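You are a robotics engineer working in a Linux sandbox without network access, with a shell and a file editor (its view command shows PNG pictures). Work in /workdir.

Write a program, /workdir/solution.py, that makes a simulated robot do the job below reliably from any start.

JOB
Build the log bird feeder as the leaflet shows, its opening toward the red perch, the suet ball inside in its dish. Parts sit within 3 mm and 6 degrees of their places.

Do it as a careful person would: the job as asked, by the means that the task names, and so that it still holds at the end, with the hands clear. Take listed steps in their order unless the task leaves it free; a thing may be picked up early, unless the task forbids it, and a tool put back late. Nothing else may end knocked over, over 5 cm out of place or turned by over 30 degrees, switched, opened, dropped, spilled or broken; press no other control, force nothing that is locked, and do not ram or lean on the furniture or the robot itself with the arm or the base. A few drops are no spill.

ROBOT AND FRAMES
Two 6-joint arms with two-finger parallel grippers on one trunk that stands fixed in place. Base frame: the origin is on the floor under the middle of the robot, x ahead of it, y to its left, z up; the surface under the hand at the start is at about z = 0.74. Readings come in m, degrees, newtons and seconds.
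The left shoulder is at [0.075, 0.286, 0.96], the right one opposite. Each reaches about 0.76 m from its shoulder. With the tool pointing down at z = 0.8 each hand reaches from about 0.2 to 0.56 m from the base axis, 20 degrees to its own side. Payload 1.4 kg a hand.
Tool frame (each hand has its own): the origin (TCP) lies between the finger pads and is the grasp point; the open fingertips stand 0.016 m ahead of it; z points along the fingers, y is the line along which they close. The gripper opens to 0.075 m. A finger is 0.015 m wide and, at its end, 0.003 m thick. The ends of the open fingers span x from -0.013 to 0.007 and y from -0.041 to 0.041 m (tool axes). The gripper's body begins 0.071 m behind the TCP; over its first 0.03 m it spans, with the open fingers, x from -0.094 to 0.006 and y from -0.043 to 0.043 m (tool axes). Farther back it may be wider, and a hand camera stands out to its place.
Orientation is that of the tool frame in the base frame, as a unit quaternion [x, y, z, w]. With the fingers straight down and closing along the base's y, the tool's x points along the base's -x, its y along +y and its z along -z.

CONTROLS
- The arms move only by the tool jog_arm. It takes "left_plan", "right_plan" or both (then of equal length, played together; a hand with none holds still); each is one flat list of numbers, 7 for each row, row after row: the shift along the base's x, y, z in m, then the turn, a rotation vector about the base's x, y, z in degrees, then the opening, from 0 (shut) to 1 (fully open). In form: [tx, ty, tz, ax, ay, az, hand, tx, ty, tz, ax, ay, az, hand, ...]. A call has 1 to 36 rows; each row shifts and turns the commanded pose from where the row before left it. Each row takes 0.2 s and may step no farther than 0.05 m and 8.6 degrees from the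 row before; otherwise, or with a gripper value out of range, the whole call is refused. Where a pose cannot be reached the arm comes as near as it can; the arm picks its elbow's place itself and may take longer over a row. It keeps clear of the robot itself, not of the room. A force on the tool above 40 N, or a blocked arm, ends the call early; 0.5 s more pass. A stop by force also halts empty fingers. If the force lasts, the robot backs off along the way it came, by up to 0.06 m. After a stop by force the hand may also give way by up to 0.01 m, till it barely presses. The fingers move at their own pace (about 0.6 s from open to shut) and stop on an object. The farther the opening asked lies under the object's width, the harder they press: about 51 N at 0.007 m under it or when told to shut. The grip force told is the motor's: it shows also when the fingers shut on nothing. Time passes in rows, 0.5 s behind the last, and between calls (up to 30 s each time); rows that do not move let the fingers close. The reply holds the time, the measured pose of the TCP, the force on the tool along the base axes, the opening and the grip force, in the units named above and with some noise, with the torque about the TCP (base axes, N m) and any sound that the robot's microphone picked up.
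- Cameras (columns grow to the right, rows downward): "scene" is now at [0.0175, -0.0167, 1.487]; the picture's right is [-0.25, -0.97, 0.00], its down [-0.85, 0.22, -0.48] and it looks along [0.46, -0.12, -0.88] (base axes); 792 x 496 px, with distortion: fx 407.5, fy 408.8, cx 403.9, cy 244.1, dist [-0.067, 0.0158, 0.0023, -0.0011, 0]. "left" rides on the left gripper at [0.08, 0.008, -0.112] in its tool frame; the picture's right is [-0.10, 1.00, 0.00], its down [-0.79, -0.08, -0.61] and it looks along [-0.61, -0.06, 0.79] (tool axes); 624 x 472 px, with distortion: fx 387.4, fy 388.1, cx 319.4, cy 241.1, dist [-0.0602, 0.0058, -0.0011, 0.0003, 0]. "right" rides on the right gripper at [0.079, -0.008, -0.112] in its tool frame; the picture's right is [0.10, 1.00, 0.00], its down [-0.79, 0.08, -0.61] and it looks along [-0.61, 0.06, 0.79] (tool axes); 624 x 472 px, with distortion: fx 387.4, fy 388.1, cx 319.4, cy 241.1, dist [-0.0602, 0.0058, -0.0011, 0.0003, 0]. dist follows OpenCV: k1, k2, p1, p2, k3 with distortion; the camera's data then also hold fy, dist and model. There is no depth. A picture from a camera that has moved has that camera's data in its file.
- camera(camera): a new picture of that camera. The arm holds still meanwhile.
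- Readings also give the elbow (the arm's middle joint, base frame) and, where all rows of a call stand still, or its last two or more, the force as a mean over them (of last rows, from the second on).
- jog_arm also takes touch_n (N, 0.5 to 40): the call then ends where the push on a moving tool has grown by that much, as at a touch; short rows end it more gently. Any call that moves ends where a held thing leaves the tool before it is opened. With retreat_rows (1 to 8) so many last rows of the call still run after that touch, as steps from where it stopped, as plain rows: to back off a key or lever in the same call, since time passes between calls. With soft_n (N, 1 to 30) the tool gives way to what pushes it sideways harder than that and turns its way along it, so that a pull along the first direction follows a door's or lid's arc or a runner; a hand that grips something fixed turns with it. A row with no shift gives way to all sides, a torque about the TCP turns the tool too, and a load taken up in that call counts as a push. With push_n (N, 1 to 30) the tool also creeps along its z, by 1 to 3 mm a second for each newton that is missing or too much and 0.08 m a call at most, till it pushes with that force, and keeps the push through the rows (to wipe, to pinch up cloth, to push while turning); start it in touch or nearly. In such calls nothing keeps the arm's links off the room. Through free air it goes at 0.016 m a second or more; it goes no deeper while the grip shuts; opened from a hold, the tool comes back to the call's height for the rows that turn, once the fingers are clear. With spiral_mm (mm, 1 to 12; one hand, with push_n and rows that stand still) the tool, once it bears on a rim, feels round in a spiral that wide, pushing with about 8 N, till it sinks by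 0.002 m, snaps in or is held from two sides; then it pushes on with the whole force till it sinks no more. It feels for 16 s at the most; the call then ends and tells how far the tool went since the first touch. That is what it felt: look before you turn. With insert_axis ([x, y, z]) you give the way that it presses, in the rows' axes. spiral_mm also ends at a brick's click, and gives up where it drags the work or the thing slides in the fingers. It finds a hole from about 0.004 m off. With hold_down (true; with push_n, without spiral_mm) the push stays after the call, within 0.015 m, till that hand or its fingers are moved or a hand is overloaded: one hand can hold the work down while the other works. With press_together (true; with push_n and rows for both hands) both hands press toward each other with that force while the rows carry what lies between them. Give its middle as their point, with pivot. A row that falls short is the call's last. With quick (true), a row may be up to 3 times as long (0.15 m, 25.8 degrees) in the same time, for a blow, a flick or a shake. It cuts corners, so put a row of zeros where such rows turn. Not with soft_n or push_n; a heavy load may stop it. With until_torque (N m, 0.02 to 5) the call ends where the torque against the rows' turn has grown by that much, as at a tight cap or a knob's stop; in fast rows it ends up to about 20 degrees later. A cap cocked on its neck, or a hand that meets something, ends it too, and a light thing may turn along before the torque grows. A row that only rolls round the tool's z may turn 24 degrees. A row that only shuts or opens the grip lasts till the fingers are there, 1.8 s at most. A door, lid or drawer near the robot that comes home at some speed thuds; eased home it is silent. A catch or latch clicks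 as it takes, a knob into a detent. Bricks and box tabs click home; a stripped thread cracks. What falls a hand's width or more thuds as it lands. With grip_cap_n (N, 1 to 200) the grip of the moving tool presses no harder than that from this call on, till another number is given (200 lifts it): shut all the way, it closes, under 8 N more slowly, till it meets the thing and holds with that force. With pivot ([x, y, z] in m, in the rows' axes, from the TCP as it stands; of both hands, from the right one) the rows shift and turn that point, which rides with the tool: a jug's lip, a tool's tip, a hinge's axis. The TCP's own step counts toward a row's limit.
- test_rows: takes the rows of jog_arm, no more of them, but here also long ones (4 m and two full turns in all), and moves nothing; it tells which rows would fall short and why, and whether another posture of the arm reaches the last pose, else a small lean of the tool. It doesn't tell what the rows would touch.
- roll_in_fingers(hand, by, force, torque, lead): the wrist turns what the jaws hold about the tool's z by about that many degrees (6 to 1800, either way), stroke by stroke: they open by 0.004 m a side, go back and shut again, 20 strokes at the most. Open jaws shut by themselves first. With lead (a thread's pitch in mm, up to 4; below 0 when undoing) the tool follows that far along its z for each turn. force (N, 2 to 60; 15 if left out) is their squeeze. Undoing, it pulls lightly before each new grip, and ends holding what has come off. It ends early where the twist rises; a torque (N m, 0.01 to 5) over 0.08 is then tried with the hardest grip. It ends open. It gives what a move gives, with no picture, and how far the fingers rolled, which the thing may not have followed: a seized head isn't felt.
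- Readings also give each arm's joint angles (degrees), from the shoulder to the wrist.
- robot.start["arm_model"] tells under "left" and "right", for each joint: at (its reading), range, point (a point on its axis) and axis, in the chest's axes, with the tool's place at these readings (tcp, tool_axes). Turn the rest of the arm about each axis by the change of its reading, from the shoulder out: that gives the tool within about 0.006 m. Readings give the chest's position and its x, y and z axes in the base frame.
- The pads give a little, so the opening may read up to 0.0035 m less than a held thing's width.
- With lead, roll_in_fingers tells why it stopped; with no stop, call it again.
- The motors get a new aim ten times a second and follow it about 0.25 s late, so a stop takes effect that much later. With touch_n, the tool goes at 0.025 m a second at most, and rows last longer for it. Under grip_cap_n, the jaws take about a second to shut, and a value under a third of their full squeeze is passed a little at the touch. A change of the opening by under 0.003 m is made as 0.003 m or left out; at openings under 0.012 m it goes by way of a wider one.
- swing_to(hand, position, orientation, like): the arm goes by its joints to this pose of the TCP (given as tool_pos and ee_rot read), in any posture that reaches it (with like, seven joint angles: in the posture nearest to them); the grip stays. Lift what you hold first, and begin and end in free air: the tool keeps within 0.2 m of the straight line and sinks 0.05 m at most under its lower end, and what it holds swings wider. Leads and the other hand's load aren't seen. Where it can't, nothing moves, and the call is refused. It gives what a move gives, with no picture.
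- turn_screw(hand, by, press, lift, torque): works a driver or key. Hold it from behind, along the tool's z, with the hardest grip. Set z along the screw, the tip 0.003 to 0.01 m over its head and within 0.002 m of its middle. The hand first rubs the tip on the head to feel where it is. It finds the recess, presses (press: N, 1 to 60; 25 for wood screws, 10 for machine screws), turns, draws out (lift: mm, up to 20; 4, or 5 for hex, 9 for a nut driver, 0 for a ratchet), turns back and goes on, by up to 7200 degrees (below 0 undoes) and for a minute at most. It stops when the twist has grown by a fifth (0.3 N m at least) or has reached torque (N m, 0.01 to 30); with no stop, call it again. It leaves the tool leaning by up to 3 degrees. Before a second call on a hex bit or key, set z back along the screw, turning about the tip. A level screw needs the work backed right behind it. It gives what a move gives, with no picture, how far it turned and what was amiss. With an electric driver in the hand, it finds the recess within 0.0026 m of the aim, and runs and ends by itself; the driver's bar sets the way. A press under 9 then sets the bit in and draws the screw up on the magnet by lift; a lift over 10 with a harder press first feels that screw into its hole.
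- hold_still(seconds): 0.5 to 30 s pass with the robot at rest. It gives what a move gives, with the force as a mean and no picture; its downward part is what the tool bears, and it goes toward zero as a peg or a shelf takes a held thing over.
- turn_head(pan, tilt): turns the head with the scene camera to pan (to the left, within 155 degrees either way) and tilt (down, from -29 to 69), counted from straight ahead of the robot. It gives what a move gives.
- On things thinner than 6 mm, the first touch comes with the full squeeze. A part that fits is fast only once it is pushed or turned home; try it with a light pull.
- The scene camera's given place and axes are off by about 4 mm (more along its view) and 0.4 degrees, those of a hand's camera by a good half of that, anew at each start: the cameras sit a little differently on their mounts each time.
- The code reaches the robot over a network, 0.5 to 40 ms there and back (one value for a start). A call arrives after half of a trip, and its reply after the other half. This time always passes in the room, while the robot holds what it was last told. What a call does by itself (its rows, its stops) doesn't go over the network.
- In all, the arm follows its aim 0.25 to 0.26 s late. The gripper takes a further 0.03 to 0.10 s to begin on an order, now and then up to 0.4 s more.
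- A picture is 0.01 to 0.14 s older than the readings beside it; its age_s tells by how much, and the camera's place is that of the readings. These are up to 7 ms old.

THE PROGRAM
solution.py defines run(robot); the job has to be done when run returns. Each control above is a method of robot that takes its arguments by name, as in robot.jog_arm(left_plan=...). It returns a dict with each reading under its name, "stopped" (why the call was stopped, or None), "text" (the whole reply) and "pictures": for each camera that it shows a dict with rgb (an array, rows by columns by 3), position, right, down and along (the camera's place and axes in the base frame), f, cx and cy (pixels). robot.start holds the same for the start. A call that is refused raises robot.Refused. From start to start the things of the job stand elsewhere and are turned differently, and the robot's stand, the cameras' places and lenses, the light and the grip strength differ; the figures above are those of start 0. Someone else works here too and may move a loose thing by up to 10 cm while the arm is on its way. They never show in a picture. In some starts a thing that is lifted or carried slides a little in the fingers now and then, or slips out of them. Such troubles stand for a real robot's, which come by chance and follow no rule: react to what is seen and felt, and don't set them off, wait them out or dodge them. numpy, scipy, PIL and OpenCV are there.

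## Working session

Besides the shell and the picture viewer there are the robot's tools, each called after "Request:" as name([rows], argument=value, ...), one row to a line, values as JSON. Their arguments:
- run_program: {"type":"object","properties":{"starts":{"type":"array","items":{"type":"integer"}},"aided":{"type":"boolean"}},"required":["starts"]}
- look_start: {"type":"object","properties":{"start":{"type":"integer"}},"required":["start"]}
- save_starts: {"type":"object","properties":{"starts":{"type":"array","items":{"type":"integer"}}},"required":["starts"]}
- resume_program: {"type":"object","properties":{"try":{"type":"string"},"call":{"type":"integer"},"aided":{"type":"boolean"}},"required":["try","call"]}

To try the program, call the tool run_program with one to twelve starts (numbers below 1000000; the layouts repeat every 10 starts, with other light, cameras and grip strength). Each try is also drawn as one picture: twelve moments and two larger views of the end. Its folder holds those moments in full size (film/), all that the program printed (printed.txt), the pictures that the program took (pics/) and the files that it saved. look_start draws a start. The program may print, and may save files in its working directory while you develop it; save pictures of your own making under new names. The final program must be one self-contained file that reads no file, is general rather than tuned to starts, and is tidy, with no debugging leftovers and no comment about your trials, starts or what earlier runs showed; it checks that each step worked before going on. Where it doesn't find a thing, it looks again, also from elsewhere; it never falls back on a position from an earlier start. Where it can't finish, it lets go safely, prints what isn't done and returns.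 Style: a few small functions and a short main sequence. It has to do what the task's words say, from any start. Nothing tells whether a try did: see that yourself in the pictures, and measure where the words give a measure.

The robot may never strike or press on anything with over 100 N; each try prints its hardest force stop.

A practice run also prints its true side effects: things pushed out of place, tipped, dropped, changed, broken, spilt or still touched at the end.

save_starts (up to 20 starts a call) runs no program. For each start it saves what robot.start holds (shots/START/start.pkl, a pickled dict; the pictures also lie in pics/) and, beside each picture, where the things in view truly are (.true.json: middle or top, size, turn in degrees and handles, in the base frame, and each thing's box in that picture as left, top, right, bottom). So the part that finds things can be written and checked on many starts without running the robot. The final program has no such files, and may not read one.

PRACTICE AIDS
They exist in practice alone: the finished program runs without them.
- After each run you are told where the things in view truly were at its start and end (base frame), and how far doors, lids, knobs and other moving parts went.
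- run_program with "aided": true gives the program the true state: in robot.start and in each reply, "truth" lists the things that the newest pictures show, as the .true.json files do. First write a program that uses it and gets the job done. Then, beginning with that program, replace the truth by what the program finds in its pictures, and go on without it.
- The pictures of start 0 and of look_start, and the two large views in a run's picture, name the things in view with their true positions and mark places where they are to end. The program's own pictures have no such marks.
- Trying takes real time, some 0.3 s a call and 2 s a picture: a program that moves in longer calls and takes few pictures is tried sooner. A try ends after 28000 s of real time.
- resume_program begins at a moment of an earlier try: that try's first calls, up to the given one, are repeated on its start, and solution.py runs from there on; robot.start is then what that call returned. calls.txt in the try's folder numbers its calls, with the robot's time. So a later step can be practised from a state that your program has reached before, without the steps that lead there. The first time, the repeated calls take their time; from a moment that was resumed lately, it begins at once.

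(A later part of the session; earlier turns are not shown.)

```bash
cd /workdir; cat src/f_arm.py; cat src/d_vision.py
```

```text
# ---------------------------------------------------------------- one arm

MOUNTS = {side: nudge(np.r_[np.multiply(place, MM), np.multiply(lean, DEG)]) for side, place, lean in (
    ("left", (79.45, 7.85, -111.88), (-28.44, -31.35, 91.77)),
    ("right", (80.54, -8.78, -111.35), (-30.57, -27.72, 81.09)))}
FULL_OPENING = 0.075
PINCH = shift(0.001, 0, 0.008)
JOINT_FRICTION = np.array([0.1, 0.3, 0.3, 0.5, 0.6, 0.45]) * DEG

# How far the true arm may be from its readings: the shoulder's place, each joint's zero, its sag and its play
# under the hand's weight, the tool's place, and a rest that holds for nearby postures only.
ERROR_SIZES = np.sqrt(np.r_[spread(10, 1).diagonal(), (np.array([1.5, 1.5, 2, 3.5, 3, 3]) * DEG) ** 2,
                            (np.array([0.01, 1.5, 2, 4, 4, 4]) * DEG) ** 2,
                            (np.array([0.01, 0.01, 0.01, 0.5, 0.5, 0.4]) * DEG) ** 2,
                            spread(1.5, 0.4).diagonal(), spread(1.5, 0.45).diagonal()])


class Trouble(Exception):
    """A step did not go as planned."""


def camera_pose(picture):
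    axes = np.array([picture[name] for name in ("right", "down", "along")]).T
    return pose(picture["position"], Rotation.from_matrix(axes).as_matrix())


class Arm:
    """Moves one arm by joint angles and learns from its camera where the hand truly is."""

    def __init__(self, robot, side):
        self.robot, self.side = robot, side
        self.shoulder = shift(0.06, 0.3 * SIDE[side], robot.start["chest position"][2])
        self.errors, self.doubt = np.zeros((6, 6)), np.diag(ERROR_SIZES ** 2)
        self.forearm, self.wrist, self.hand = (Body(np.eye(4), kind) for kind in ("forearm", "wrist", "palm"))
        self.camera = Body(MOUNTS[side], None, self.hand)
        self.fingers = [Body(np.eye(4), "finger", self.hand) for _ in range(2)]
        self.bodies = [self.forearm, self.wrist, self.hand, *self.fingers]
        self.pinch = Body(PINCH, None, self.hand)
        self.held, self.good_hold, self.unlucky = None, True, []
        self.grip, self.lag = FULL_OPENING, JOINT_FRICTION
        self.read(robot.start)
        self.aim = self.seen_at = self.q

    def read(self, reply):
        tool = pose(reply[self.side + "_tool_pos"], Rotation.from_quat(reply[self.side + "_ee_rot"]).as_matrix())
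        self.q, self.opening = backward(inverse(self.shoulder) @ tool), reply[self.side + "_opening"]
        self.force = np.array(reply[self.side + "_wrist_force"])
        self.forearm.local, self.wrist.local, self.hand.local = self.links_at(self.q)
        for finger, sign in zip(self.fingers, (1, -1)):
            finger.local = np.diag([1, sign, 1, 1]) @ shift(y=self.opening / 2)

    def loads(self, q):
        levers = weight_levers(q)
        return np.stack([np.ones_like(levers), levers, np.tanh(levers / 0.008)], -2)

    def links_at(self, q):
        """The true poses of forearm, wrist and tool at these readings."""
        frames = joint_frames(q + (self.loads(q) * self.errors[1:4]).sum(-2))
        return self.shoulder @ nudge(self.errors[0]) @ [frames[2], frames[3], frames[6] @ nudge(self.errors[4:].sum(0))]

    def tool_at(self, q):
        return self.links_at(q)[2]

    def true_angles(self, T):
        return backward(inverse(self.shoulder @ nudge(self.errors[0])) @ T @ inverse(nudge(self.errors[4:].sum(0))))

    def angles_for(self, T):
        """The readings at which the tool truly has these poses, or comes near them."""
        q = self.true_angles(T)
        return np.clip(q - (self.loads(q - self.errors[1]) * self.errors[1:4]).sum(-2), JOINT_LOW, JOINT_HIGH)

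    def sensitivity(self):
        T, J = forward(self.q), jacobian(self.q)
        back = T[:3, :3].T
        carried = np.block([[back, back @ np.cross(T[:3, 3], np.eye(3))], [0 * back, back]])
        return np.hstack([carried, *(J * load for load in self.loads(self.q)), np.eye(6), np.eye(6)])

    def expect(self):
        """The pose that the hand should have now, and its covariance."""
        kept = np.r_[np.ones(30), np.full(6, 0.9 * math.exp(-length(self.q - self.seen_at) / 0.6))]
        self.errors[5] *= kept[-1]
        self.doubt = self.doubt * np.outer(kept, kept) + np.diag((1 - kept ** 2) * ERROR_SIZES ** 2)
        self.seen_at, self.hand.local, H = self.q, self.tool_at(self.q), self.sensitivity()
        return self.hand.local, H @ self.doubt @ H.T

    def learn(self, doubt):
        """Takes over the hand's pose as a fit has left it."""
        H, seen = self.sensitivity(), self.hand.local
        before = H @ self.doubt @ H.T
        gain = self.doubt @ H.T @ np.linalg.inv(before)
        for _ in range(3):
            self.errors += (gain @ offset(self.tool_at(self.q), seen)).reshape(6, 6)
        self.doubt -= gain @ (before - doubt) @ gain.T

    @property
    def rest(self):
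        """A posture out of the head's view; what the hand holds stays over the table."""
        return np.array([SIDE[self.side] * (25 if self.held else 80), 0, 103, 68, 0, 0]) * DEG

    def bearing(self, point):
        return math.atan2(*(point - self.shoulder[:3, 3])[1::-1]) / DEG

    def distance(self, point):
        return length((point - self.shoulder[:3, 3])[:2])

    def held_pose(self):
        return self.pinch.local @ self.held.local

    def picture(self):
        picture = self.robot.camera(camera=self.side)["pictures"][self.side]
        self.q = backward(inverse(self.shoulder) @ camera_pose(picture) @ inverse(MOUNTS[self.side]))
        return picture

    def find_fingers(self, pictures):
        """Measures how the camera sits on its mount: in the mean of unlike pictures only the fingers stay dark."""
        view, mount = View(pictures[0] | {"rgb": np.mean([p["rgb"] for p in pictures], 0)}, self.camera), MOUNTS[self.side]
        view.chances[..., METAL] = np.interp(colour_features(view.rgb)[..., 0], (-0.5, -0.1), (1, 0))
        view.chances[..., CLOTH] = 1 - view.chances[..., METAL]

        def rated(start):
            self.camera.local = start
            outlines, _ = fit([view], self.fingers, {self.camera: (mount, spread([2, 2, 3], 0.25))}, (20, 12, 8, 5, 3), [self.hand])
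            return outlines[0].support(self.fingers)[0], self.camera.local

        starts = [mount @ pose(np.multiply(step, MM)) for step in [(0, 0, 0), *box((-2, 2), (-2, 2), (-4, 4))]]
        self.camera.local = max(map(rated, starts), key=itemgetter(0))[1]

    def follow(self, path, pace=1.0, **options):
        """Goes straight from one set of joint angles to the next, at that share of the greatest speed."""
        rows = []
        for (a, b), share in zip(itertools.pairwise([self.aim, *path]), np.broadcast_to(pace, len(path))):
            fine = self.steps(a, b, 20)
            most = max(length(fine[:, :3]).max() / 0.045, length(fine[:, 3:]).max() / 8, np.abs(b - a).max() / 4)
            rows += list(self.steps(a, b, max(1, math.ceil(20 * most / share))))
        self.aim = path[-1]
        for part in np.array_split(np.c_[rows, np.full(len(rows), self.grip / FULL_OPENING)], math.ceil(len(rows) / 36)):
            reply = self.robot.jog_arm(**{self.side + "_plan": part.ravel().tolist()}, **options)
            self.read(self.robot.hold_still(seconds=1.5) if reply["stopped"] else reply)
            self.check(reply)

    def check(self, reply):
        """Raises the trouble that has ended a move early, if any."""
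        short_by = length((forward(self.q) - forward(self.aim))[:3, 3]) * ("out of reach" in reply["text"])
        if reply["stopped"] or short_by > 0.012:
            self.aim = self.q
        if self.held and self.opening < 0.0025:
            part, self.held, self.aim = self.held, None, self.q
            raise Trouble(f"the {part.kind} has slipped out of the fingers")
        if reply["stopped"] or short_by > (0.012 if "would meet" in reply["text"] else 0.05):
            raise Trouble(f"the {self.side} arm {reply['stopped'] or 'cannot get there'}")

    @staticmethod
    def steps(a, b, count):
        T = forward(np.linspace(a, b, count + 1))
        turns = Rotation.from_matrix(T[1:, :3, :3] @ T[:-1, :3, :3].transpose(0, 2, 1))
        return np.c_[np.diff(T[:, :3, 3], axis=0), turns.as_rotvec(degrees=True)]

    def line(self, start, goal):
        step = offset(start, goal)
        shares = np.linspace(0, 1, 2 + int(length(step[:3]) / 0.007))
        return self.angles_for(np.array([start @ nudge(step * share) for share in shares]))

    def glide(self, goal, start=None, via=(), pace=0.2):
        """Moves the tool straight. From a given start, all joints first take up their play, so the stroke repeats well."""
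        q = self.line(self.hand.world if start is None else start, goal)
        moving = np.abs(q[-1] - q[0]) > 0.7 * JOINT_FRICTION
        self.lag = np.where(moving, np.sign(q[-1] - q[0]) * JOINT_FRICTION, self.lag)
        run_up = [] if start is None else [*via, q[0] - 2.5 * self.lag, q[0] - 2.5 * self.lag, q[0] + self.lag]
        self.follow([*run_up, *(q[1:] + self.lag)], [0.8] * len(run_up) + [pace] * (len(q) - 1))

    def settle(self):
        """After a glide through free air: works out from the readings where the commanded pose has got to."""
        self.aim = self.q + self.lag

    def set_grip(self, opening, **options):
        self.grip = min(opening, FULL_OPENING)
        self.follow([self.aim], **options)
# ---------------------------------------------------------------- fitting shapes to pictures

# In pixels: the error of one edge point, and the error that all points of an edge share.
POINT_NOISE, EDGE_NOISE = 0.35, 0.3


class Body:
    """A frame that may hang on a parent frame and may have a shape."""

    def __init__(self, local, kind=None, parent=None):
        self.local, self.kind, self.shape, self.parent = local, kind, SHAPES.get(kind), parent
        self.prior, self.inspected = None, False

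    @property
    def world(self):
        return self.parent.world @ self.local if self.parent else self.local

    @property
    def middle(self):
        return apply(self.world, self.shape.middle)

    def chain(self):
        return [self] + (self.parent.chain() if self.parent else [])

    def attach(self, parent):
        self.local, self.parent = inverse(parent.world) @ self.world if parent else self.world, parent


class View:
    """A picture with its lens, the frame of its camera and the likely material of each pixel."""

    def __init__(self, picture, camera):
        self.camera = camera
        self.focal = np.array([picture["f"], picture.get("fy", picture["f"])])
        self.centre = np.array([picture["cx"], picture["cy"]])
        self.dist = np.array(picture.get("dist", np.zeros(5)), float)
        self.rgb = cv2.GaussianBlur(np.asarray(picture["rgb"], np.float32), (0, 0), 0.6)
        self.size = np.array(self.rgb.shape[1::-1])
        self.chances = material_chances(self.rgb)

    def pixels(self, seen):
        """Pixels of points that are given in the camera's axes."""
        depth = np.maximum(seen[..., 2], 0.01)
        x, y = np.clip(seen[..., 0] / depth, -1.8, 1.8), np.clip(seen[..., 1] / depth, -1.8, 1.8)
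        k1, k2, p1, p2, k3 = self.dist
        r2 = x * x + y * y
        gain = 1 + r2 * (k1 + r2 * (k2 + r2 * k3))
        return np.stack([x * gain + 2 * p1 * x * y + p2 * (r2 + 2 * x * x),
                         y * gain + 2 * p2 * x * y + p1 * (r2 + 2 * y * y)], -1) * self.focal + self.centre

    def project(self, points):
        return self.pixels(apply(inverse(self.camera.world), points))

    def rays(self, pixels):
        flat = cv2.undistortPoints(((pixels - self.centre) / self.focal)[:, None], np.eye(3), self.dist)[:, 0]
        return unit(np.c_[flat, np.ones(len(flat))]) @ self.camera.world[:3, :3].T

    def holds(self, pixels, margin=3):
        return ((pixels > margin) & (pixels < self.size - 1 - margin)).all(-1)

    def likeness(self, pixels, material, lenience):
        """The chance that pixels show a material; anything else but cloth counts by that lenience."""
        u, v = (np.clip(pixels[..., i] + 0.5, 0, self.size[i] - 1).astype(int) for i in (0, 1))
        own = self.chances[v, u, material]
        return own + lenience * (material != CLOTH) * (1 - self.chances[v, u, CLOTH] - own)

    def bareness(self, body):
        """The share of a body's surface in whose place the picture shows the cloth."""
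        pixels = self.project(apply(body.world, body.shape.spots - 2 * MM * body.shape.spot_normals))
        return (self.likeness(pixels, CLOTH, 0) * self.holds(pixels)).mean()

    def cast(self, rays, bodies):
        """Distance, material and index of the body (-1: the table) that each ray meets first."""
        eye = self.camera.world[:3, 3]
        distance = (TABLE_Z - eye[2]) / np.minimum(rays[:, 2], -1e-3)
        material, owner = np.full(len(rays), CLOTH), np.full(len(rays), -1)
        for i, body in enumerate(bodies):
            T = body.world
            d, m = body.shape.cast((eye - T[:3, 3]) @ T[:3, :3], rays @ T[:3, :3])
            hit = d < distance
            distance[hit], material[hit], owner[hit] = d[hit], m[hit], i
        return distance, material, owner


class Outline:
    """The edge points of some bodies that a view should show, with the material on either side."""

    def __init__(self, view, bodies, screens=()):
        self.view, self.bodies = view, list(bodies)
        eye = view.camera.world[:3, 3]
        rows = np.vstack([self.facing(view, body, i) for i, body in enumerate(bodies)])
        self.keep(rows)
        points, along = self.placed()
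        rays, far = unit(points - eye), length(points - eye)
        out = unit(np.cross(along, rays)) / view.focal[0]
        probes = np.vstack([rays + 0.3 * out, rays - 2 * out, rays + 2 * out])
        distance, material, owner = (a.reshape(3, -1) for a in view.cast(probes, [*bodies, *screens]))
        free = distance > far - 2 * MM - 6 * far / view.focal[0]
        clear = free[0] & free[2] & (material[1] == self.inner)
        clear &= np.where(self.rim, free[1] | (owner[1] == self.owner), free[1] & (material[2] == self.inner))
        self.keep(rows[clear])
        self.outer, self.slack = material[2][clear], 1.1 + 0.3 * MM * view.focal[0] / far[clear]

    @staticmethod
    def facing(view, body, index):
        s, T = body.shape, body.world
        rays = unit(s.points - apply(inverse(T), view.camera.world[:3, 3]))
        front_a, front_b = (rays * s.face_a).sum(1) < 0, (rays * s.face_b).sum(1) < 0
        bend, rim = (s.face_a * s.face_b).sum(1), front_a != front_b
        corner, out = s.face_a + s.face_b, unit(np.cross(s.along, rays))
        sign = np.where((out * corner).sum(1) < 0, -1, 1)[:, None]
        rounded = np.where(rim[:, None], out * sign, unit(corner)) - corner / (1 + bend[:, None])
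        use = np.where(rim, s.radius >= 0, front_a & (bend < 0.7)) & view.holds(view.project(apply(T, s.points)))
        apart = s.face_a - s.face_b
        brighter = np.sign((apart * out * sign).sum(1) * s.radius) * (apart @ T[2, :3]) * ~rim
        return np.c_[s.points + s.radius[:, None] * rounded, s.along * sign * np.linalg.det(T), s.spacing, s.material, rim,
                     np.full(len(rim), index), brighter, s.fellows][use]

    def keep(self, rows):
        self.points, self.along, (self.spacing, self.brighter, self.fellows) = rows[:, :3], rows[:, 3:6], rows[:, [6, 10, 11]].T
        self.inner, self.rim, self.owner = rows[:, 7].astype(int), rows[:, 8] > 0, rows[:, 9].astype(int)

    def placed(self):
        T = np.array([b.world for b in self.bodies])[self.owner]
        return (np.einsum("nij,nj->ni", T[:, :3, :3], self.points) + T[:, :3, 3],
                np.einsum("nij,nj->ni", T[:, :3, :3], self.along))

    def search(self, reach):
        """Looks across each edge point, up to reach pixels, for the picture's edge."""
        view, (points, along) = self.view, self.placed()
        at = view.project(points)
        run = view.project(points + along * self.spacing[:, None]) - at
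        tangent = unit(run)
        self.normal = np.c_[tangent[:, 1], -tangent[:, 0]]
        steps = np.arange(-reach - 3, reach + 4)
        line = at[:, None] + steps[:, None] * self.normal[:, None]
        if not len(at):
            self.found, self.weight, self.extent = at, np.zeros(0), np.zeros(0)
            return
        colour = sum(cv2.remap(view.rgb, (line + k * tangent[:, None]).astype(np.float32), None, cv2.INTER_LINEAR,
                               borderMode=cv2.BORDER_REPLICATE) for k in (-1, 0, 1)) / 3
        slope = length(colour[:, 2:] - colour[:, :-2])
        before, here, after = slope[:, 1:-3], slope[:, 2:-2], slope[:, 3:-1]
        own = view.likeness(line, self.inner[:, None], 0.75 * (self.outer == CLOTH)[:, None])
        inside, outside = np.maximum(own[:, :-6], own[:, 1:-5]), np.minimum(own[:, 6:], own[:, 5:-1])
        border, glossy = (self.inner != self.outer)[:, None], (self.inner == GREEN)[:, None]
        fitting = (0.1 + inside) * (0.1 + np.where(border, 1 - outside, outside)) / 1.21
        fitting = np.where(glossy & ~border, np.maximum(inside, outside), fitting)
        rise = np.sign((colour[:, 4:-2] - colour[:, 2:-4]).sum(2))
        fitting *= np.where(rise * (self.brighter[:, None] - (glossy & ~border & self.rim[:, None])) < -0.5, 0.25, 1)
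        quality = here ** 2 / (here ** 2 + 14 ** 2) * fitting * (here >= before) * (here > after)
        rows = np.arange(len(at))
        best = (quality * here ** 0.5 * np.exp(-(steps[3:-3] / (reach + 1)) ** 2)).argmax(1)
        a, b, c = before[rows, best], here[rows, best], after[rows, best]
        fine = np.clip((c - a) / (2 * (2 * b - a - c) + 1e-6), -0.5, 0.5)
        bloom = 0.17 * np.log((colour[rows, best + 1].sum(1) + 10) / (colour[rows, best + 5].sum(1) + 10))
        self.found = at + (best - reach + fine - bloom)[:, None] * self.normal
        self.extent = np.minimum(length(run) / 6, 1) * np.where(border | glossy, 1, 0.4)[:, 0]
        self.weight = quality[rows, best] * self.extent

    def misses(self):
        return ((self.found - self.view.project(self.placed()[0])) * self.normal).sum(1)

    def jacobian(self, free):
        """How each edge point moves across its edge, in pixels, with the steps of the free bodies."""
        view, points = self.view, self.placed()[0]
        at = view.project(points)
        pull = np.stack([((view.project(points + e) - at) * self.normal).sum(1) for e in np.eye(3) * 1e-5], 1) / 1e-5
        blocks = []
        for body in free:
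            T = body.world
            sign = np.array([int(body in b.chain()) for b in self.bodies])[self.owner] - (body in view.camera.chain())
            local = pull @ T[:3, :3] * sign[:, None]
            blocks += [local, np.cross((points - T[:3, 3]) @ T[:3, :3], local)]
        return np.hstack(blocks)

    def support(self, bodies):
        """The share of these bodies' edges that the picture bears out, and how much edge there is."""
        mine = np.isin(self.owner, [i for i, b in enumerate(self.bodies) if b in bodies])
        amount = self.extent[mine].sum()
        return (self.weight * (np.abs(self.misses()) < self.slack))[mine].sum() / (amount + 1e-6), amount


def fit(views, bodies, priors, reaches=(6, 3, 2), screens=()):
    """Moves the frames in priors {body: (local pose, covariance)} until the bodies' edges match the views."""
    free = list(priors)
    stiffness = block_diag(*[np.linalg.inv(priors[b][1]) for b in free])
    for reach in reaches:
        outlines = [Outline(view, bodies, screens) for view in views]
        for scale in (reach / 2, reach / 3):
            for outline in outlines:
                outline.search(reach)
            J = np.vstack([o.jacobian(free) for o in outlines])
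            miss = np.concatenate([o.misses() for o in outlines])
            trust = np.concatenate([o.weight / (POINT_NOISE ** 2 + EDGE_NOISE ** 2 * o.fellows * o.extent) for o in outlines])
            strain = np.concatenate([offset(priors[b][0], b.local) for b in free])
            step = np.zeros(len(strain))
            for _ in range(5):
                weighted = J.T * (trust / (1 + ((miss - J @ step) / scale) ** 2))
                information = weighted @ J + stiffness
                step = np.linalg.solve(information, weighted @ miss - stiffness @ strain)
            for body, part in zip(free, step.reshape(-1, 6)):
                body.local = body.local @ nudge(part)
    doubt = np.linalg.inv(information)
    return outlines, {b: doubt[6 * i:6 * i + 6, 6 * i:6 * i + 6] for i, b in enumerate(free)}


def align_roughly(view, bodies, mover, covariance, screens=()):
    """Searches widely for the step of one frame that lays the bodies' surfaces on pixels of their materials."""
    dice = np.random.default_rng(0)
    grid = np.mgrid[-60:view.size[0] + 60:7, -60:view.size[1]:7].reshape(2, -1).T.astype(float)
    rays = view.rays(grid)
    distance, material, owner = view.cast(rays, bodies)
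    layout = material.reshape(len(np.unique(grid[:, 0])), -1).astype(np.uint8)
    close = cv2.morphologyEx(layout, cv2.MORPH_GRADIENT, np.ones((7, 7))).ravel() > 0
    hidden = view.cast(rays, screens)[0] < distance
    use = dice.permutation(np.flatnonzero(close & (distance < 1)))[:500]
    if len(use) < 20:
        return
    depth = np.where(owner < 0, 9, distance).reshape(layout.shape).astype(np.float32)
    depth = np.where(owner < 0, cv2.erode(depth, np.ones((9, 9))).ravel(), distance)
    points = view.camera.world[:3, 3] + rays[use] * depth[use, None]
    T, sign = mover.world, -1 if mover in view.camera.chain() else 1
    at = view.project(points)
    flow = np.array([view.project(apply(T @ nudge(sign * e) @ inverse(T), points)) - at for e in np.eye(6) * 1e-4])
    hidden = cv2.dilate(hidden.reshape(layout.shape).astype(np.uint8), np.ones((2, 2))) > 0
    root = np.linalg.cholesky(covariance)
    best, cloud = np.zeros((1, 6)), np.eye(6) * 1.3 ** 2
    for count in (2500, 900, 600, 500, 400, 400):
        tries = np.vstack([best, best[dice.integers(len(best), size=count)]
                           + dice.multivariate_normal(np.zeros(6), cloud, count)])
        pixels = (at + np.tensordot(tries @ root.T, flow, 1) / 1e-4).astype(np.float32)
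        u, v = (np.clip((pixels[..., i] + 63.5) / 7, 0, layout.shape[i] - 1).astype(int) for i in (0, 1))
        gain = np.where(view.holds(pixels) & ~hidden[u, v], np.log(0.1 + view.likeness(pixels, material[use], 0.4)), -0.6)
        best = tries[np.argsort((tries ** 2).sum(1) * 1.5 - gain.sum(1))[:25]]
        cloud = np.cov(best.T) * 0.5 + np.eye(6) * 1e-4
    mover.local = mover.local @ nudge(root @ best[0])


def refit(views, part, mover, covariance, screens, guesses=()):
    """Searches widely for a pose of one part that matches the views clearly better, and tells whether there is one."""
    def rated(start, reaches=(12, 5, 3, 2), freedom=1):
        mover.local = start
        outlines, _ = fit(views, [part], {mover: (first, covariance * freedom)}, reaches, screens)
        step, matched = offset(first, mover.local), sum((share - 0.1) * amount for share, amount in (o.support([part]) for o in outlines))
        return matched - step @ np.linalg.solve(covariance, step) / 2, mover.local

    first = mover.local
    to_beat = rated(first, (2,), 1e-4)[0]
    align_roughly(views[-1], [part], mover, covariance, screens)
    results = [rated(start) for start in (mover.local, first, *guesses)]
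    mover.local = max(results, key=itemgetter(0))[1]
    within, slides = inverse(mover.world) @ part.world, np.outer([4, 9, 15, 22, 30], [-MM, MM]).ravel()
    results += [rated(start) for start in mover.local @ within @ shift(slides[np.abs(slides) < part.shape.high[0]]) @ inverse(within)]
    score, best = max(results, key=itemgetter(0))
    mover.local = best if score > 1.1 * to_beat + 1.5 else first
    return mover.local is best
```

```bash
cd /workdir; cat src/a_geometry.py src/b_shapes.py
```

```text
import functools
import itertools
import math
from collections import Counter, namedtuple
from operator import itemgetter

import cv2
import numpy as np
from scipy.linalg import block_diag
from scipy.spatial import ConvexHull
from scipy.spatial.transform import Rotation

MM = 0.001
DEG = math.pi / 180
TABLE_Z = 0.74
UP = np.array([0, 0, 1.0])
SIDE = {"left": 1, "right": -1}


# ---------------------------------------------------------------- poses (4 x 4, m and degrees)

def pose(position=(0, 0, 0), axes=np.eye(3)):
    T = np.eye(4)
    T[:3, :3], T[:3, 3] = axes, position
    return T


def shift(x=0.0, y=0.0, z=0.0):
    T = np.zeros((*np.broadcast(x, y, z).shape, 4, 4)) + np.eye(4)
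    T[..., 0, 3], T[..., 1, 3], T[..., 2, 3] = x, y, z
    return T


def turn(axis, degrees):
    i, j = {"x": (1, 2), "y": (2, 0), "z": (0, 1)}[axis]
    T, angle = np.zeros((*np.shape(degrees), 4, 4)) + np.eye(4), np.radians(degrees)
    T[..., i, i] = T[..., j, j] = np.cos(angle)
    T[..., j, i], T[..., i, j] = np.sin(angle), -np.sin(angle)
    return T


inverse = np.linalg.inv


def apply(T, points):
    return np.asarray(points) @ T[..., :3, :3].swapaxes(-1, -2) + (T[..., None, :3, 3] if T.ndim > 2 else T[:3, 3])


def nudge(step):
    """The pose that a shift and a rotation vector (radians) stand for."""
    return pose(step[:3], cv2.Rodrigues(np.array(step[3:], float))[0])


def offset(A, B):
    """The step, in A's axes, that leads from pose A to pose B."""
    D = inverse(A) @ B
    return np.r_[D[:3, 3], Rotation.from_matrix(D[:3, :3]).as_rotvec()]


def on_table(x, y, yaw):
    return shift(x, y, TABLE_Z) @ turn("z", yaw)


def yaw_of(T):
    return math.atan2(T[1, 0], T[0, 0]) / DEG


def spread(mm, degrees):
    """Covariance of a step from its standard deviations."""
    return np.diag(np.r_[np.ones(3) * mm * MM, np.ones(3) * degrees * DEG] ** 2)


def length(v):
    return np.sqrt((np.asarray(v) ** 2).sum(-1))


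def unit(v):
    return v / (length(v)[..., None] + 1e-12)


DOWN = turn("y", 180)
# ---------------------------------------------------------------- shapes

CLOTH, PALE, OAK, DARK, SHINGLE, RED, GREEN, SLATE, METAL, OTHER = range(10)


class Shape:
    """A union of convex pieces (material, corners in mm, edge radius in mm), with points along its edges.

    Hollow edges get a radius below zero."""

    def __init__(self, pieces):
        hulls = [ConvexHull(np.array(corners, float) * MM) for _, corners, _ in pieces]
        planes = [np.unique(h.equations.round(6), axis=0) for h in hulls]
        self.planes = np.vstack(planes)
        self.first_plane = np.cumsum([0] + [len(p) for p in planes[:-1]])
        self.materials = np.array([p[0] for p in pieces])
        corners = np.vstack([h.points for h in hulls])
        self.low, self.high = corners.min(0), corners.max(0)
        self.middle = (self.low + self.high) / 2
        rows = np.vstack([self.edge_rows(h, p[0], p[2] * MM) for h, p in zip(hulls, pieces)])
        self.points, self.along, self.face_a, self.face_b = (rows[:, i:i + 3] for i in (0, 3, 6, 9))
        self.spacing, self.radius, self.material, self.fellows = rows[:, 12], rows[:, 13], rows[:, 14].astype(int), rows[:, 15]
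        self.corners = corners[ConvexHull(corners).vertices]
        self.sprinkle(hulls)

    def sprinkle(self, hulls, count=150):
        """Spreads spots evenly over the surface."""
        dice = np.random.default_rng(0)
        triangles = np.vstack([h.points[h.simplices] for h in hulls])
        normals = np.vstack([h.equations[:, :3] for h in hulls])
        materials = np.repeat(self.materials, [len(h.simplices) for h in hulls])
        areas = length(np.cross(triangles[:, 1] - triangles[:, 0], triangles[:, 2] - triangles[:, 0])) / 2
        faces = dice.choice(len(areas), 2000, p=areas / areas.sum())
        points = (dice.dirichlet(np.ones(3), len(faces))[..., None] * triangles[faces]).sum(1)
        room = 1.0 * (self.gaps(points + normals[faces] * 0.2 * MM).min(1) > 0)
        self.spot_area, chosen = areas.sum() * room.mean() / count, []
        for _ in range(count):
            chosen.append(room.argmax())
            room = np.minimum(room, length(points - points[chosen[-1]]))
        self.spots, self.spot_normals, self.spot_materials = points[chosen], normals[faces[chosen]], materials[faces[chosen]]

    def edge_rows(self, hull, material, radius):
        rows = []
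        for face, neighbours in enumerate(hull.neighbors):
            for k, other in enumerate(neighbours):
                a, b = hull.equations[[face, other], :3]
                if other < face or a @ b > 0.9999:
                    continue
                p, q = hull.points[np.delete(hull.simplices[face], k)]
                size = length(q - p)
                count = max(1, round(size / (2.5 * MM if size < 0.035 else 4 * MM)))
                rows += [np.r_[p + (q - p) * (i + 0.5) / count, (q - p) / size, a, b, size / count, radius, material, count]
                         for i in range(count)]
        rows = np.array(rows)
        beside = unit(rows[:, 6:9] - rows[:, 9:12]) * 0.2 * MM
        same = self.materials == material
        beyond = (rows[:, 6:9] + rows[:, 9:12]) * 0.2 * MM
        on_a, on_b, on_both = (self.gaps(rows[:, :3] + step)[:, same].min(1) < 0 for step in (beside, -beside, beyond))
        hollow = on_both & (on_a != on_b) & (radius > MM)
        rows[on_a, 6:9] *= -1
        rows[on_b, 9:12] *= -1
        rows[hollow, 13] = -0.1 * MM
        return rows[hollow | ~(on_a | on_b)]

    def gaps(self, points):
        """How far each point lies outside each piece."""
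        return np.maximum.reduceat(points @ self.planes[:, :3].T + self.planes[:, 3], self.first_plane, axis=1)

    def cast(self, origin, rays):
        """Distance and material of the first hit of each ray."""
        distance, material = np.full(len(rays), np.inf), np.zeros(len(rays), int)
        a, b = (self.low - origin) / (rays + 1e-12), (self.high - origin) / (rays + 1e-12)
        near = np.flatnonzero(np.minimum(a, b).max(1) < np.maximum(a, b).min(1))
        if len(near):
            slope = (rays[near] @ self.planes[:, :3].T).astype(np.float32) + 1e-12
            reach = -(self.planes[:, :3] @ origin + self.planes[:, 3]).astype(np.float32) / slope
            enter = np.maximum.reduceat(np.where(slope < 0, reach, 0), self.first_plane, axis=1)
            leave = np.minimum.reduceat(np.where(slope > 0, reach, np.inf), self.first_plane, axis=1)
            enter[(enter >= leave) | (enter == 0)] = np.inf
            distance[near], material[near] = enter.min(1), self.materials[enter.argmin(1)]
        return distance, material


def box(xs, ys, zs):
    return list(itertools.product(xs, ys, zs))


def both(size, middle=0):
    return middle - size / 2, middle + size / 2


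def circle(radius, z, x=0, y=0, sides=16):
    return [(x + radius * math.cos(a), y + radius * math.sin(a), z) for a in np.arange(sides) * math.tau / sides]


def tube(material, inner, outer, zs, radius=0.5, sides=24):
    rings = np.array([circle(r, z, sides=sides) for r in (inner, outer) for z in zs])
    return [(material, np.vstack([rings[:, i - 1], rings[:, i]]), radius) for i in range(sides)]


def moved(pieces, T):
    return [(material, apply(T, corners), radius) for material, corners, radius in pieces]


def notched(material, size, notches, width=18, height=32, above=7, below=7):
    cuts = [-size / 2, *(x for n in notches for x in both(19.6, n)), size / 2]
    return ([(material, box(cuts[i:i + 2], both(width), (0, height)), 1.7) for i in range(0, len(cuts), 2)]
            + [(material, box(both(19.6, n), both(width), (below, height - above)), 1.7) for n in notches])


def gable_pieces():
    cuts = (7.8, 35.2, 54.8, 70)
    half = [(PALE, [(x, y, z) for x in cuts[i:i + 2] for y in both(18) for z in (7 * (i == 1), 53 - x / 2)], 1.3)
            for i in range(3)]
    peg = circle(3.45, 0, sides=12) + circle(3.45, 9.7, sides=12) + circle(2, 11.7, sides=12)
    half += moved([(DARK, peg, 0)], shift(35.75, 0, 35.1) @ turn("y", ROOF_PITCH))
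    return half + moved(half, turn("z", 180)) + [(PALE, box(both(15.6), both(18), (0, 40)), 1.3)]


def roof_pieces():
    holes = [(METAL, circle(4.3, 5, x, 15) + circle(4.3, 6.05, x, 15), 0) for x in (-65, 65)]
    return [(SHINGLE, box(both(210), both(84.4), (0, 6)), 0.6), (OAK, box(both(190), both(12, -13), (6, 20)), 1.3), *holes]


def turret_pieces():
    posts = [(RED, box(both(4, x), both(4, y), (20, 42)), 0) for x in both(20) for y in both(20)]
    waist = box(both(12.5), both(12.5), [52])
    return [(RED, box(both(24), both(24), (0, 20)), 0.6), (RED, box(both(30), both(30), (42, 43)) + waist, 0),
            (RED, waist + [(0, 0, 66)], 0), (OAK, circle(7, 26, sides=8) + circle(3, 38, sides=8), 0), *posts]


def base_pieces():
    sill = notched(OAK, 180, (-65, 65), height=25, below=0)
    bar = moved([(RED, circle(3, -35, sides=10) + circle(3, 35, sides=10), 0)], shift(0, -75, 42.1) @ turn("y", 90))
    legs = [(RED, circle(3, 22, x, -75, 10) + circle(3, 38, x, -75, 10), 0) for x in (-40, 40)]
    return ([(SLATE, box(both(220), both(170), (0, 22)), 3)] + tube(OAK, 28.9, 33.2, (22, 28)) + bar + legs
            + moved(sill, shift(0, 45, 22)) + moved(sill, shift(0, -45, 22)))


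def finger_pieces():
    cuts = [box((x, 8), ys, [z]) for z, x, ys in
            ((16, -6.3, (0.45, 1.8)), (-13.6, -32, (1.35, 7.1)), (-50.2, -57.4, (2.5, 22.3)), (-63, -72, (2.9, 25)))]
    return [(METAL, a + b, 0) for a, b in zip(cuts, cuts[1:])]


def palm_pieces():
    camera = moved([(METAL, box(both(22), both(38), (-24, -4)), 0)], shift(80, 0, -112) @ turn("y", -37.6))
    return [(METAL, box((-94, 8), both(90), (-101, -61)), 0), (METAL, circle(31, -100, -44, sides=8) + circle(31, -195, -44, sides=8), 0),
            (METAL, box((-20, 85), both(10), (-131, -123)), 0), *camera]


ROOF_PITCH = math.atan(0.5) / DEG
SHAPES = {kind: Shape(pieces) for kind, pieces in {
    "cross": notched(PALE, 140, (-45, 45)),
    "long": notched(OAK, 180, (-65, 65)),
    "stub": notched(OAK, 50, (0,)),
    "gable": gable_pieces(),
    "ridge": notched(DARK, 210, (-65, 65), 14, 30, above=0) + [(DARK, box(both(7.8), both(7.8), (30, 44)), 1.2)],
    "roof": roof_pieces(),
    "turret": turret_pieces(),
    "dish": tube(GREEN, 24.1, 27.1, (0, 20), 0.8) + [(GREEN, circle(25.5, 0) + circle(25.5, 3), 0)],
    "ball": [(PALE, [c for a in np.arange(-84, 90, 14) * DEG
                     for c in circle(20.5 * math.cos(a), 20 + 20.5 * math.sin(a), sides=20)], 0)],
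    "base": base_pieces(),
    "leaflet": moved([(PALE, box(both(420), (0, 3), (0, 297)), 0)], turn("x", -30)),
    "finger": finger_pieces(),
    "palm": palm_pieces(),
    "wrist": [(METAL, box((-35, 100), both(66), (-108, 35)), 0)],
    "forearm": [(METAL, box((-35, 0), both(90), (-35, 80)) + box([270], both(70), (25, 95)), 0)],
}.items()}
```

```bash
cd /workdir/dev; export OMP_NUM_THREADS=1; cat st.py; cat build.py; ls; python st.py 24,26 roof turret 2>&1 | tail -80
```

```text
import re,glob,sys,numpy as np,collections
runs=sys.argv[1].split(','); kinds=sys.argv[2:]
D={'dish':7,'ball':20,'ridge':16,'roof':12}; S=collections.defaultdict(list)
for r in runs:
  for d in sorted(glob.glob(f'/workdir/runs/{int(r):03d}_start*')):
    L=open(d+'/out.txt').read().split('\n'); i=0
    for i,l in enumerate(L):
        m=re.search(r'^\[(\d+).*SEAT (\w+) (\w)\w+ \((.*?)\) (tilt\S+ lean\S+)',l)
        if not m: continue
        k=m[2]; E=[]
        for x in L[i+1:]:
            if 'CHECK' in x or '!!' in x: end='' if 'CHECK' in x else 'TROUBLE'; break
            e=re.search(r'^\[(\d+).* look.*part(\S+).*err\((.*?)\).*F\((.*?)\)',x)
            if e: E.append((int(e[1]),np.array(e[3].split(),float),e[4],e[2]))
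        st=[j for j in range(2,len(E)) if j==len(E)-1 or E[j+1][0]-E[j][0]>3]
        S[k].append((len(st),len(E)))
        if k in kinds or (len(st)>1 and 'multi' in kinds): print(d[-4:],m[1],k,m[3],m[5],len(E),E[-1][3] if E else '',end,' | '.join(' '.join('%.1f'%v for v in E[j-1][1][:2])+' > '+' '.join('%.1f'%v for v in E[j][1][:3]) for j in st[:3]))
for k,v in S.items(): v=np.array(v); print(k,len(v),'multi',(v[:,0]>1).sum(),'looks',v[:,1].mean().round(1))
import glob,sys
src='\n\n'.join(open(f).read().rstrip('\n')+'\n' for f in sorted(glob.glob('/workdir/src/*.py')))
if 'final' not in sys.argv:
    src+='\n\n'+open('/workdir/dev/tracer.py').read()
    for f in sys.argv[1:]: src+='\n'+open(f).read()
open('/workdir/solution.py','w').write(src); compile(src,'s','exec'); print(src.count('\n'),'lines')
__pycache__
armerr.py
armerr2.py
armerr3.py
bias.py
build.py
calib_shapes.py
col1.py
det.py
dims.pkl
dims.py
drift.py
e.py
ed.py
exp.py
fing.pkl
fing.py
geo.py
hov.py
kin.py
layouts.pkl
lg.sh
lib.py
loc.py
mont.py
ov.py
pf.py
plan.py
pm.py
rd.py
reach.py
rec.py
rect.py
replay.py
scenes.pkl
seg.sh
seq.py
sg.sh
show.py
smoke.py
st.py
t.py
t2.py
t3.py
tr.py
tracer.py
x1.py
x2.py
x3.py
x4.py
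1000 544 roof r tilt70 lean63 4 .59/29,.60/92  -0.3 -0.0 > 0.4 -0.1 2.0
1000 576 roof r tilt38 lean-27 4 .34/151,.61/147  -0.5 0.7 > -0.7 0.6 0.2
1000 608 turret r tilt61 lean1 4 .45/141,.57/20  -0.6 -0.4 > 2.2 0.2 -0.2
1002 561 roof r tilt77 lean64 4 .50/58,.62/107  1.2 0.5 > 0.8 0.5 -0.3
1002 589 roof r tilt26 lean-26 4 .61/120,.48/118  -0.4 1.0 > -0.2 0.1 -1.9
1002 620 turret r tilt48 lean0 4 .33/131,.68/46  -0.6 -0.1 > -0.1 0.2 0.0
1003 528 roof r tilt76 lean63 4 .39/59,.65/91  0.5 0.7 > -0.2 0.2 -0.6
1003 558 roof r tilt28 lean-27 0  TROUBLE 
1003 566 roof r tilt28 lean-27 0  TROUBLE 
1003 589 roof r tilt27 lean26 5 .46/115,.59/129  -0.5 0.3 > -0.2 0.8 -0.3
1003 620 turret r tilt10 lean2 4 .54/100,.51/34  1.1 -0.6 > -0.3 1.1 -0.4
1004 598 roof r tilt77 lean63 5 .46/62,.64/90  -0.8 0.5 > -0.4 0.1 1.1
1004 629 roof r tilt55 lean-26 4 .34/145,.58/147  0.2 -0.9 > -1.1 0.8 1.2
1004 657 turret r tilt18 lean0 3 .57/108,.58/28  0.4 -0.4 > 0.1 0.7 -1.2
1005 492 roof r tilt76 lean63 4 .49/57,.61/63  0.6 0.3 > 1.0 1.7 -1.5
1005 522 roof r tilt29 lean26 4 .57/130,.49/92  0.7 0.4 > -0.1 0.2 -0.8
1005 550 turret r tilt35 lean1 4 .49/130,.65/24  -0.6 0.1 > 0.4 0.4 0.4
1007 494 roof r tilt75 lean63 4 .34/17,.53/86  0.1 0.5 > -1.7 -2.0 0.4
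1007 533 roof r tilt37 lean-27 4 .50/129,.53/129  -0.1 -0.0 > 0.1 0.8 -0.2
1007 561 turret r tilt14 lean-1 3 .54/113,.66/33  0.2 1.1 > -0.5 1.3 0.5
1008 566 roof r tilt75 lean63 4 .33/21,.60/89  0.1 0.1 > 0.3 -0.6 -1.1
1008 594 roof r tilt54 lean-28 4 .35/140,.54/146  -0.4 -1.0 > -1.1 1.2 2.2
1008 622 turret r tilt26 lean-0 4 .72/59,.61/47  -0.4 -0.3 > -0.2 0.3 1.0
1009 531 roof r tilt76 lean63 4 .35/72,.60/94  -0.3 0.1 > 0.6 1.9 0.4
1009 573 roof r tilt55 lean-27 6 .32/126,.54/140  0.5 0.7 > 0.4 0.5 0.5
1009 610 turret r tilt15 lean1 3 .62/73,.64/45  1.2 0.2 > -0.5 -0.0 -0.6
1015 542 roof r tilt76 lean64 4 .47/60,.57/96  -0.3 -0.6 > -0.2 0.2 0.8
1015 570 roof r tilt29 lean26 4 .63/141,.50/102  0.2 0.8 > -0.1 0.4 -0.7
1015 598 turret r tilt35 lean1 4 .56/134,.68/21  0.1 -0.2 > 0.7 -0.7 -1.7
1019 574 roof r tilt75 lean63 7 .38/54,.53/94  0.8 0.8 > 0.3 2.9 10.5 | -0.3 0.3 > 0.4 0.6 1.8
1019 624 roof r tilt54 lean-27 4 .34/144,.51/146  0.8 -0.9 > 0.0 0.7 1.5
1019 655 turret r tilt13 lean-0 5 .70/76,.61/45  -0.7 -0.8 > 0.4 0.6 0.5
2000 660 roof r tilt75 lean63 4 .36/17,.52/84  -0.5 -0.2 > 1.4 -0.6 -0.9
2000 688 roof r tilt37 lean-26 4 .31/150,.66/149  0.3 -1.0 > -1.1 0.2 1.0
2000 755 turret r tilt60 lean-0 14 .35/139,.72/27  -1.0 -0.4 > 9.5 1.0 12.2 | -0.4 0.2 > 7.2 0.5 9.6 | -2.2 0.6 > -2.6 0.1 1.0
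2000 837 turret r tilt47 lean0 4 .69/80,.59/50  1.4 0.2 > 0.8 1.0 0.4
2000 943 turret r tilt13 lean-1 4 .49/112,.64/29  -0.6 -0.9 > -1.9 -0.5 0.3
2000 991 turret r tilt45 lean-0 3 .72/74,.57/54  -0.8 -0.2 > 1.0 -0.1 2.1
2000 1036 turret r tilt46 lean1 3 .71/76,.45/57  -0.4 0.6 > 1.2 1.5 -0.0
2000 1081 turret r tilt44 lean0 5 .71/74,.65/50  -0.6 -0.2 > -0.1 -0.1 2.6
2000 1132 turret r tilt44 lean0 4 .70/75,.55/52  -0.4 0.6 > 1.2 0.9 -0.4
2000 1180 turret r tilt45 lean0 4 .75/74,.47/59  -0.8 0.1 > 0.1 -0.3 1.3
2000 1230 turret r tilt57 lean0 25 .16/88,.40/53  -0.6 -1.0 > -1.5 0.4 6.4 | 0.3 0.8 > 0.4 -0.2 6.6 | -2.0 -0.7 > -3.0 -0.9 4.8
2000 1345 turret r tilt68 lean-1 6 .38/128,.46/33  -0.5 -1.1 > -1.0 0.1 -0.5
2006 483 roof r tilt71 lean64 4 .30/5,.48/60  0.1 0.6 > 0.9 0.2 -0.3
2006 511 roof r tilt41 lean-26 4 .33/152,.56/141  0.6 -0.5 > -1.4 0.7 -0.3
2006 541 turret r tilt36 lean-0 3 .56/133,.66/24  0.3 0.5 > -0.2 0.4 -0.7
3001 547 roof r tilt75 lean63 4 .33/19,.52/62  0.6 1.1 > -2.2 -6.1 -1.2
3001 577 roof r tilt54 lean-27 5 .35/146,.51/135  0.1 0.2 > -1.3 0.9 -0.4
3001 624 turret r tilt16 lean-0 6 .60/111,.64/34  0.9 0.2 > 0.7 0.2 -0.1
3002 463 roof r tilt81 lean64 5 .22/39,.62/100  -0.4 0.7 > 0.3 1.5 0.6
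3002 494 roof r tilt28 lean-27 5 .53/130,.48/134  0.5 0.8 > 0.0 0.3 -0.0
3002 528 turret r tilt45 lean1 4 .32/139,.67/47  0.2 -0.5 > 1.0 0.7 -0.5
3003 497 roof r tilt76 lean63 4 .43/61,.51/88  0.2 -0.7 > -0.1 0.4 1.1
3003 525 roof r tilt27 lean-27 4 .47/152,.60/124  0.1 0.0 > 0.1 1.0 -0.9
3003 553 turret r tilt14 lean0 5 .57/113,.63/30  -0.7 0.1 > 0.3 0.8 -0.5
3004 681 roof r tilt77 lean63 4 .53/58,.57/62  0.8 0.4 > 0.7 0.6 -0.7
3004 713 roof r tilt55 lean-27 4 .34/141,.66/135  -0.3 0.2 > -1.3 0.5 0.5
3004 741 turret r tilt18 lean0 4 .61/116,.62/33  -0.1 0.1 > -1.0 -0.1 0.9
3005 503 roof r tilt76 lean63 4 .46/57,.60/66  1.1 -0.7 > -0.4 0.9 0.9
3005 531 roof r tilt29 lean26 8 .64/134,.60/90  0.2 -0.2 > -0.3 1.1 6.0 | 0.4 0.5 > -0.4 1.3 0.2
3005 574 turret r tilt36 lean1 4 .57/130,.74/23  0.8 -0.7 > 0.7 1.0 0.4
3007 508 roof r tilt76 lean63 4 .50/53,.55/89  0.5 -1.0 > 0.4 0.8 -0.8
3007 538 roof r tilt39 lean-26 4 .37/157,.56/141  -0.6 -0.6 > 1.7 0.5 -0.1
3007 566 turret r tilt12 lean-0 4 .54/112,.67/26  0.7 -0.4 > -0.0 -0.1 1.0
dish 21 multi 4 looks 5.5
ball 21 multi 0 looks 3.7
cross 73 multi 1 looks 4.4
long 56 multi 1 looks 4.0
stub 37 multi 1 looks 3.9
gable 37 multi 1 looks 4.2
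ridge 18 multi 0 looks 3.8
roof 38 multi 2 looks 4.2
turret 27 multi 2 looks 5.2
```

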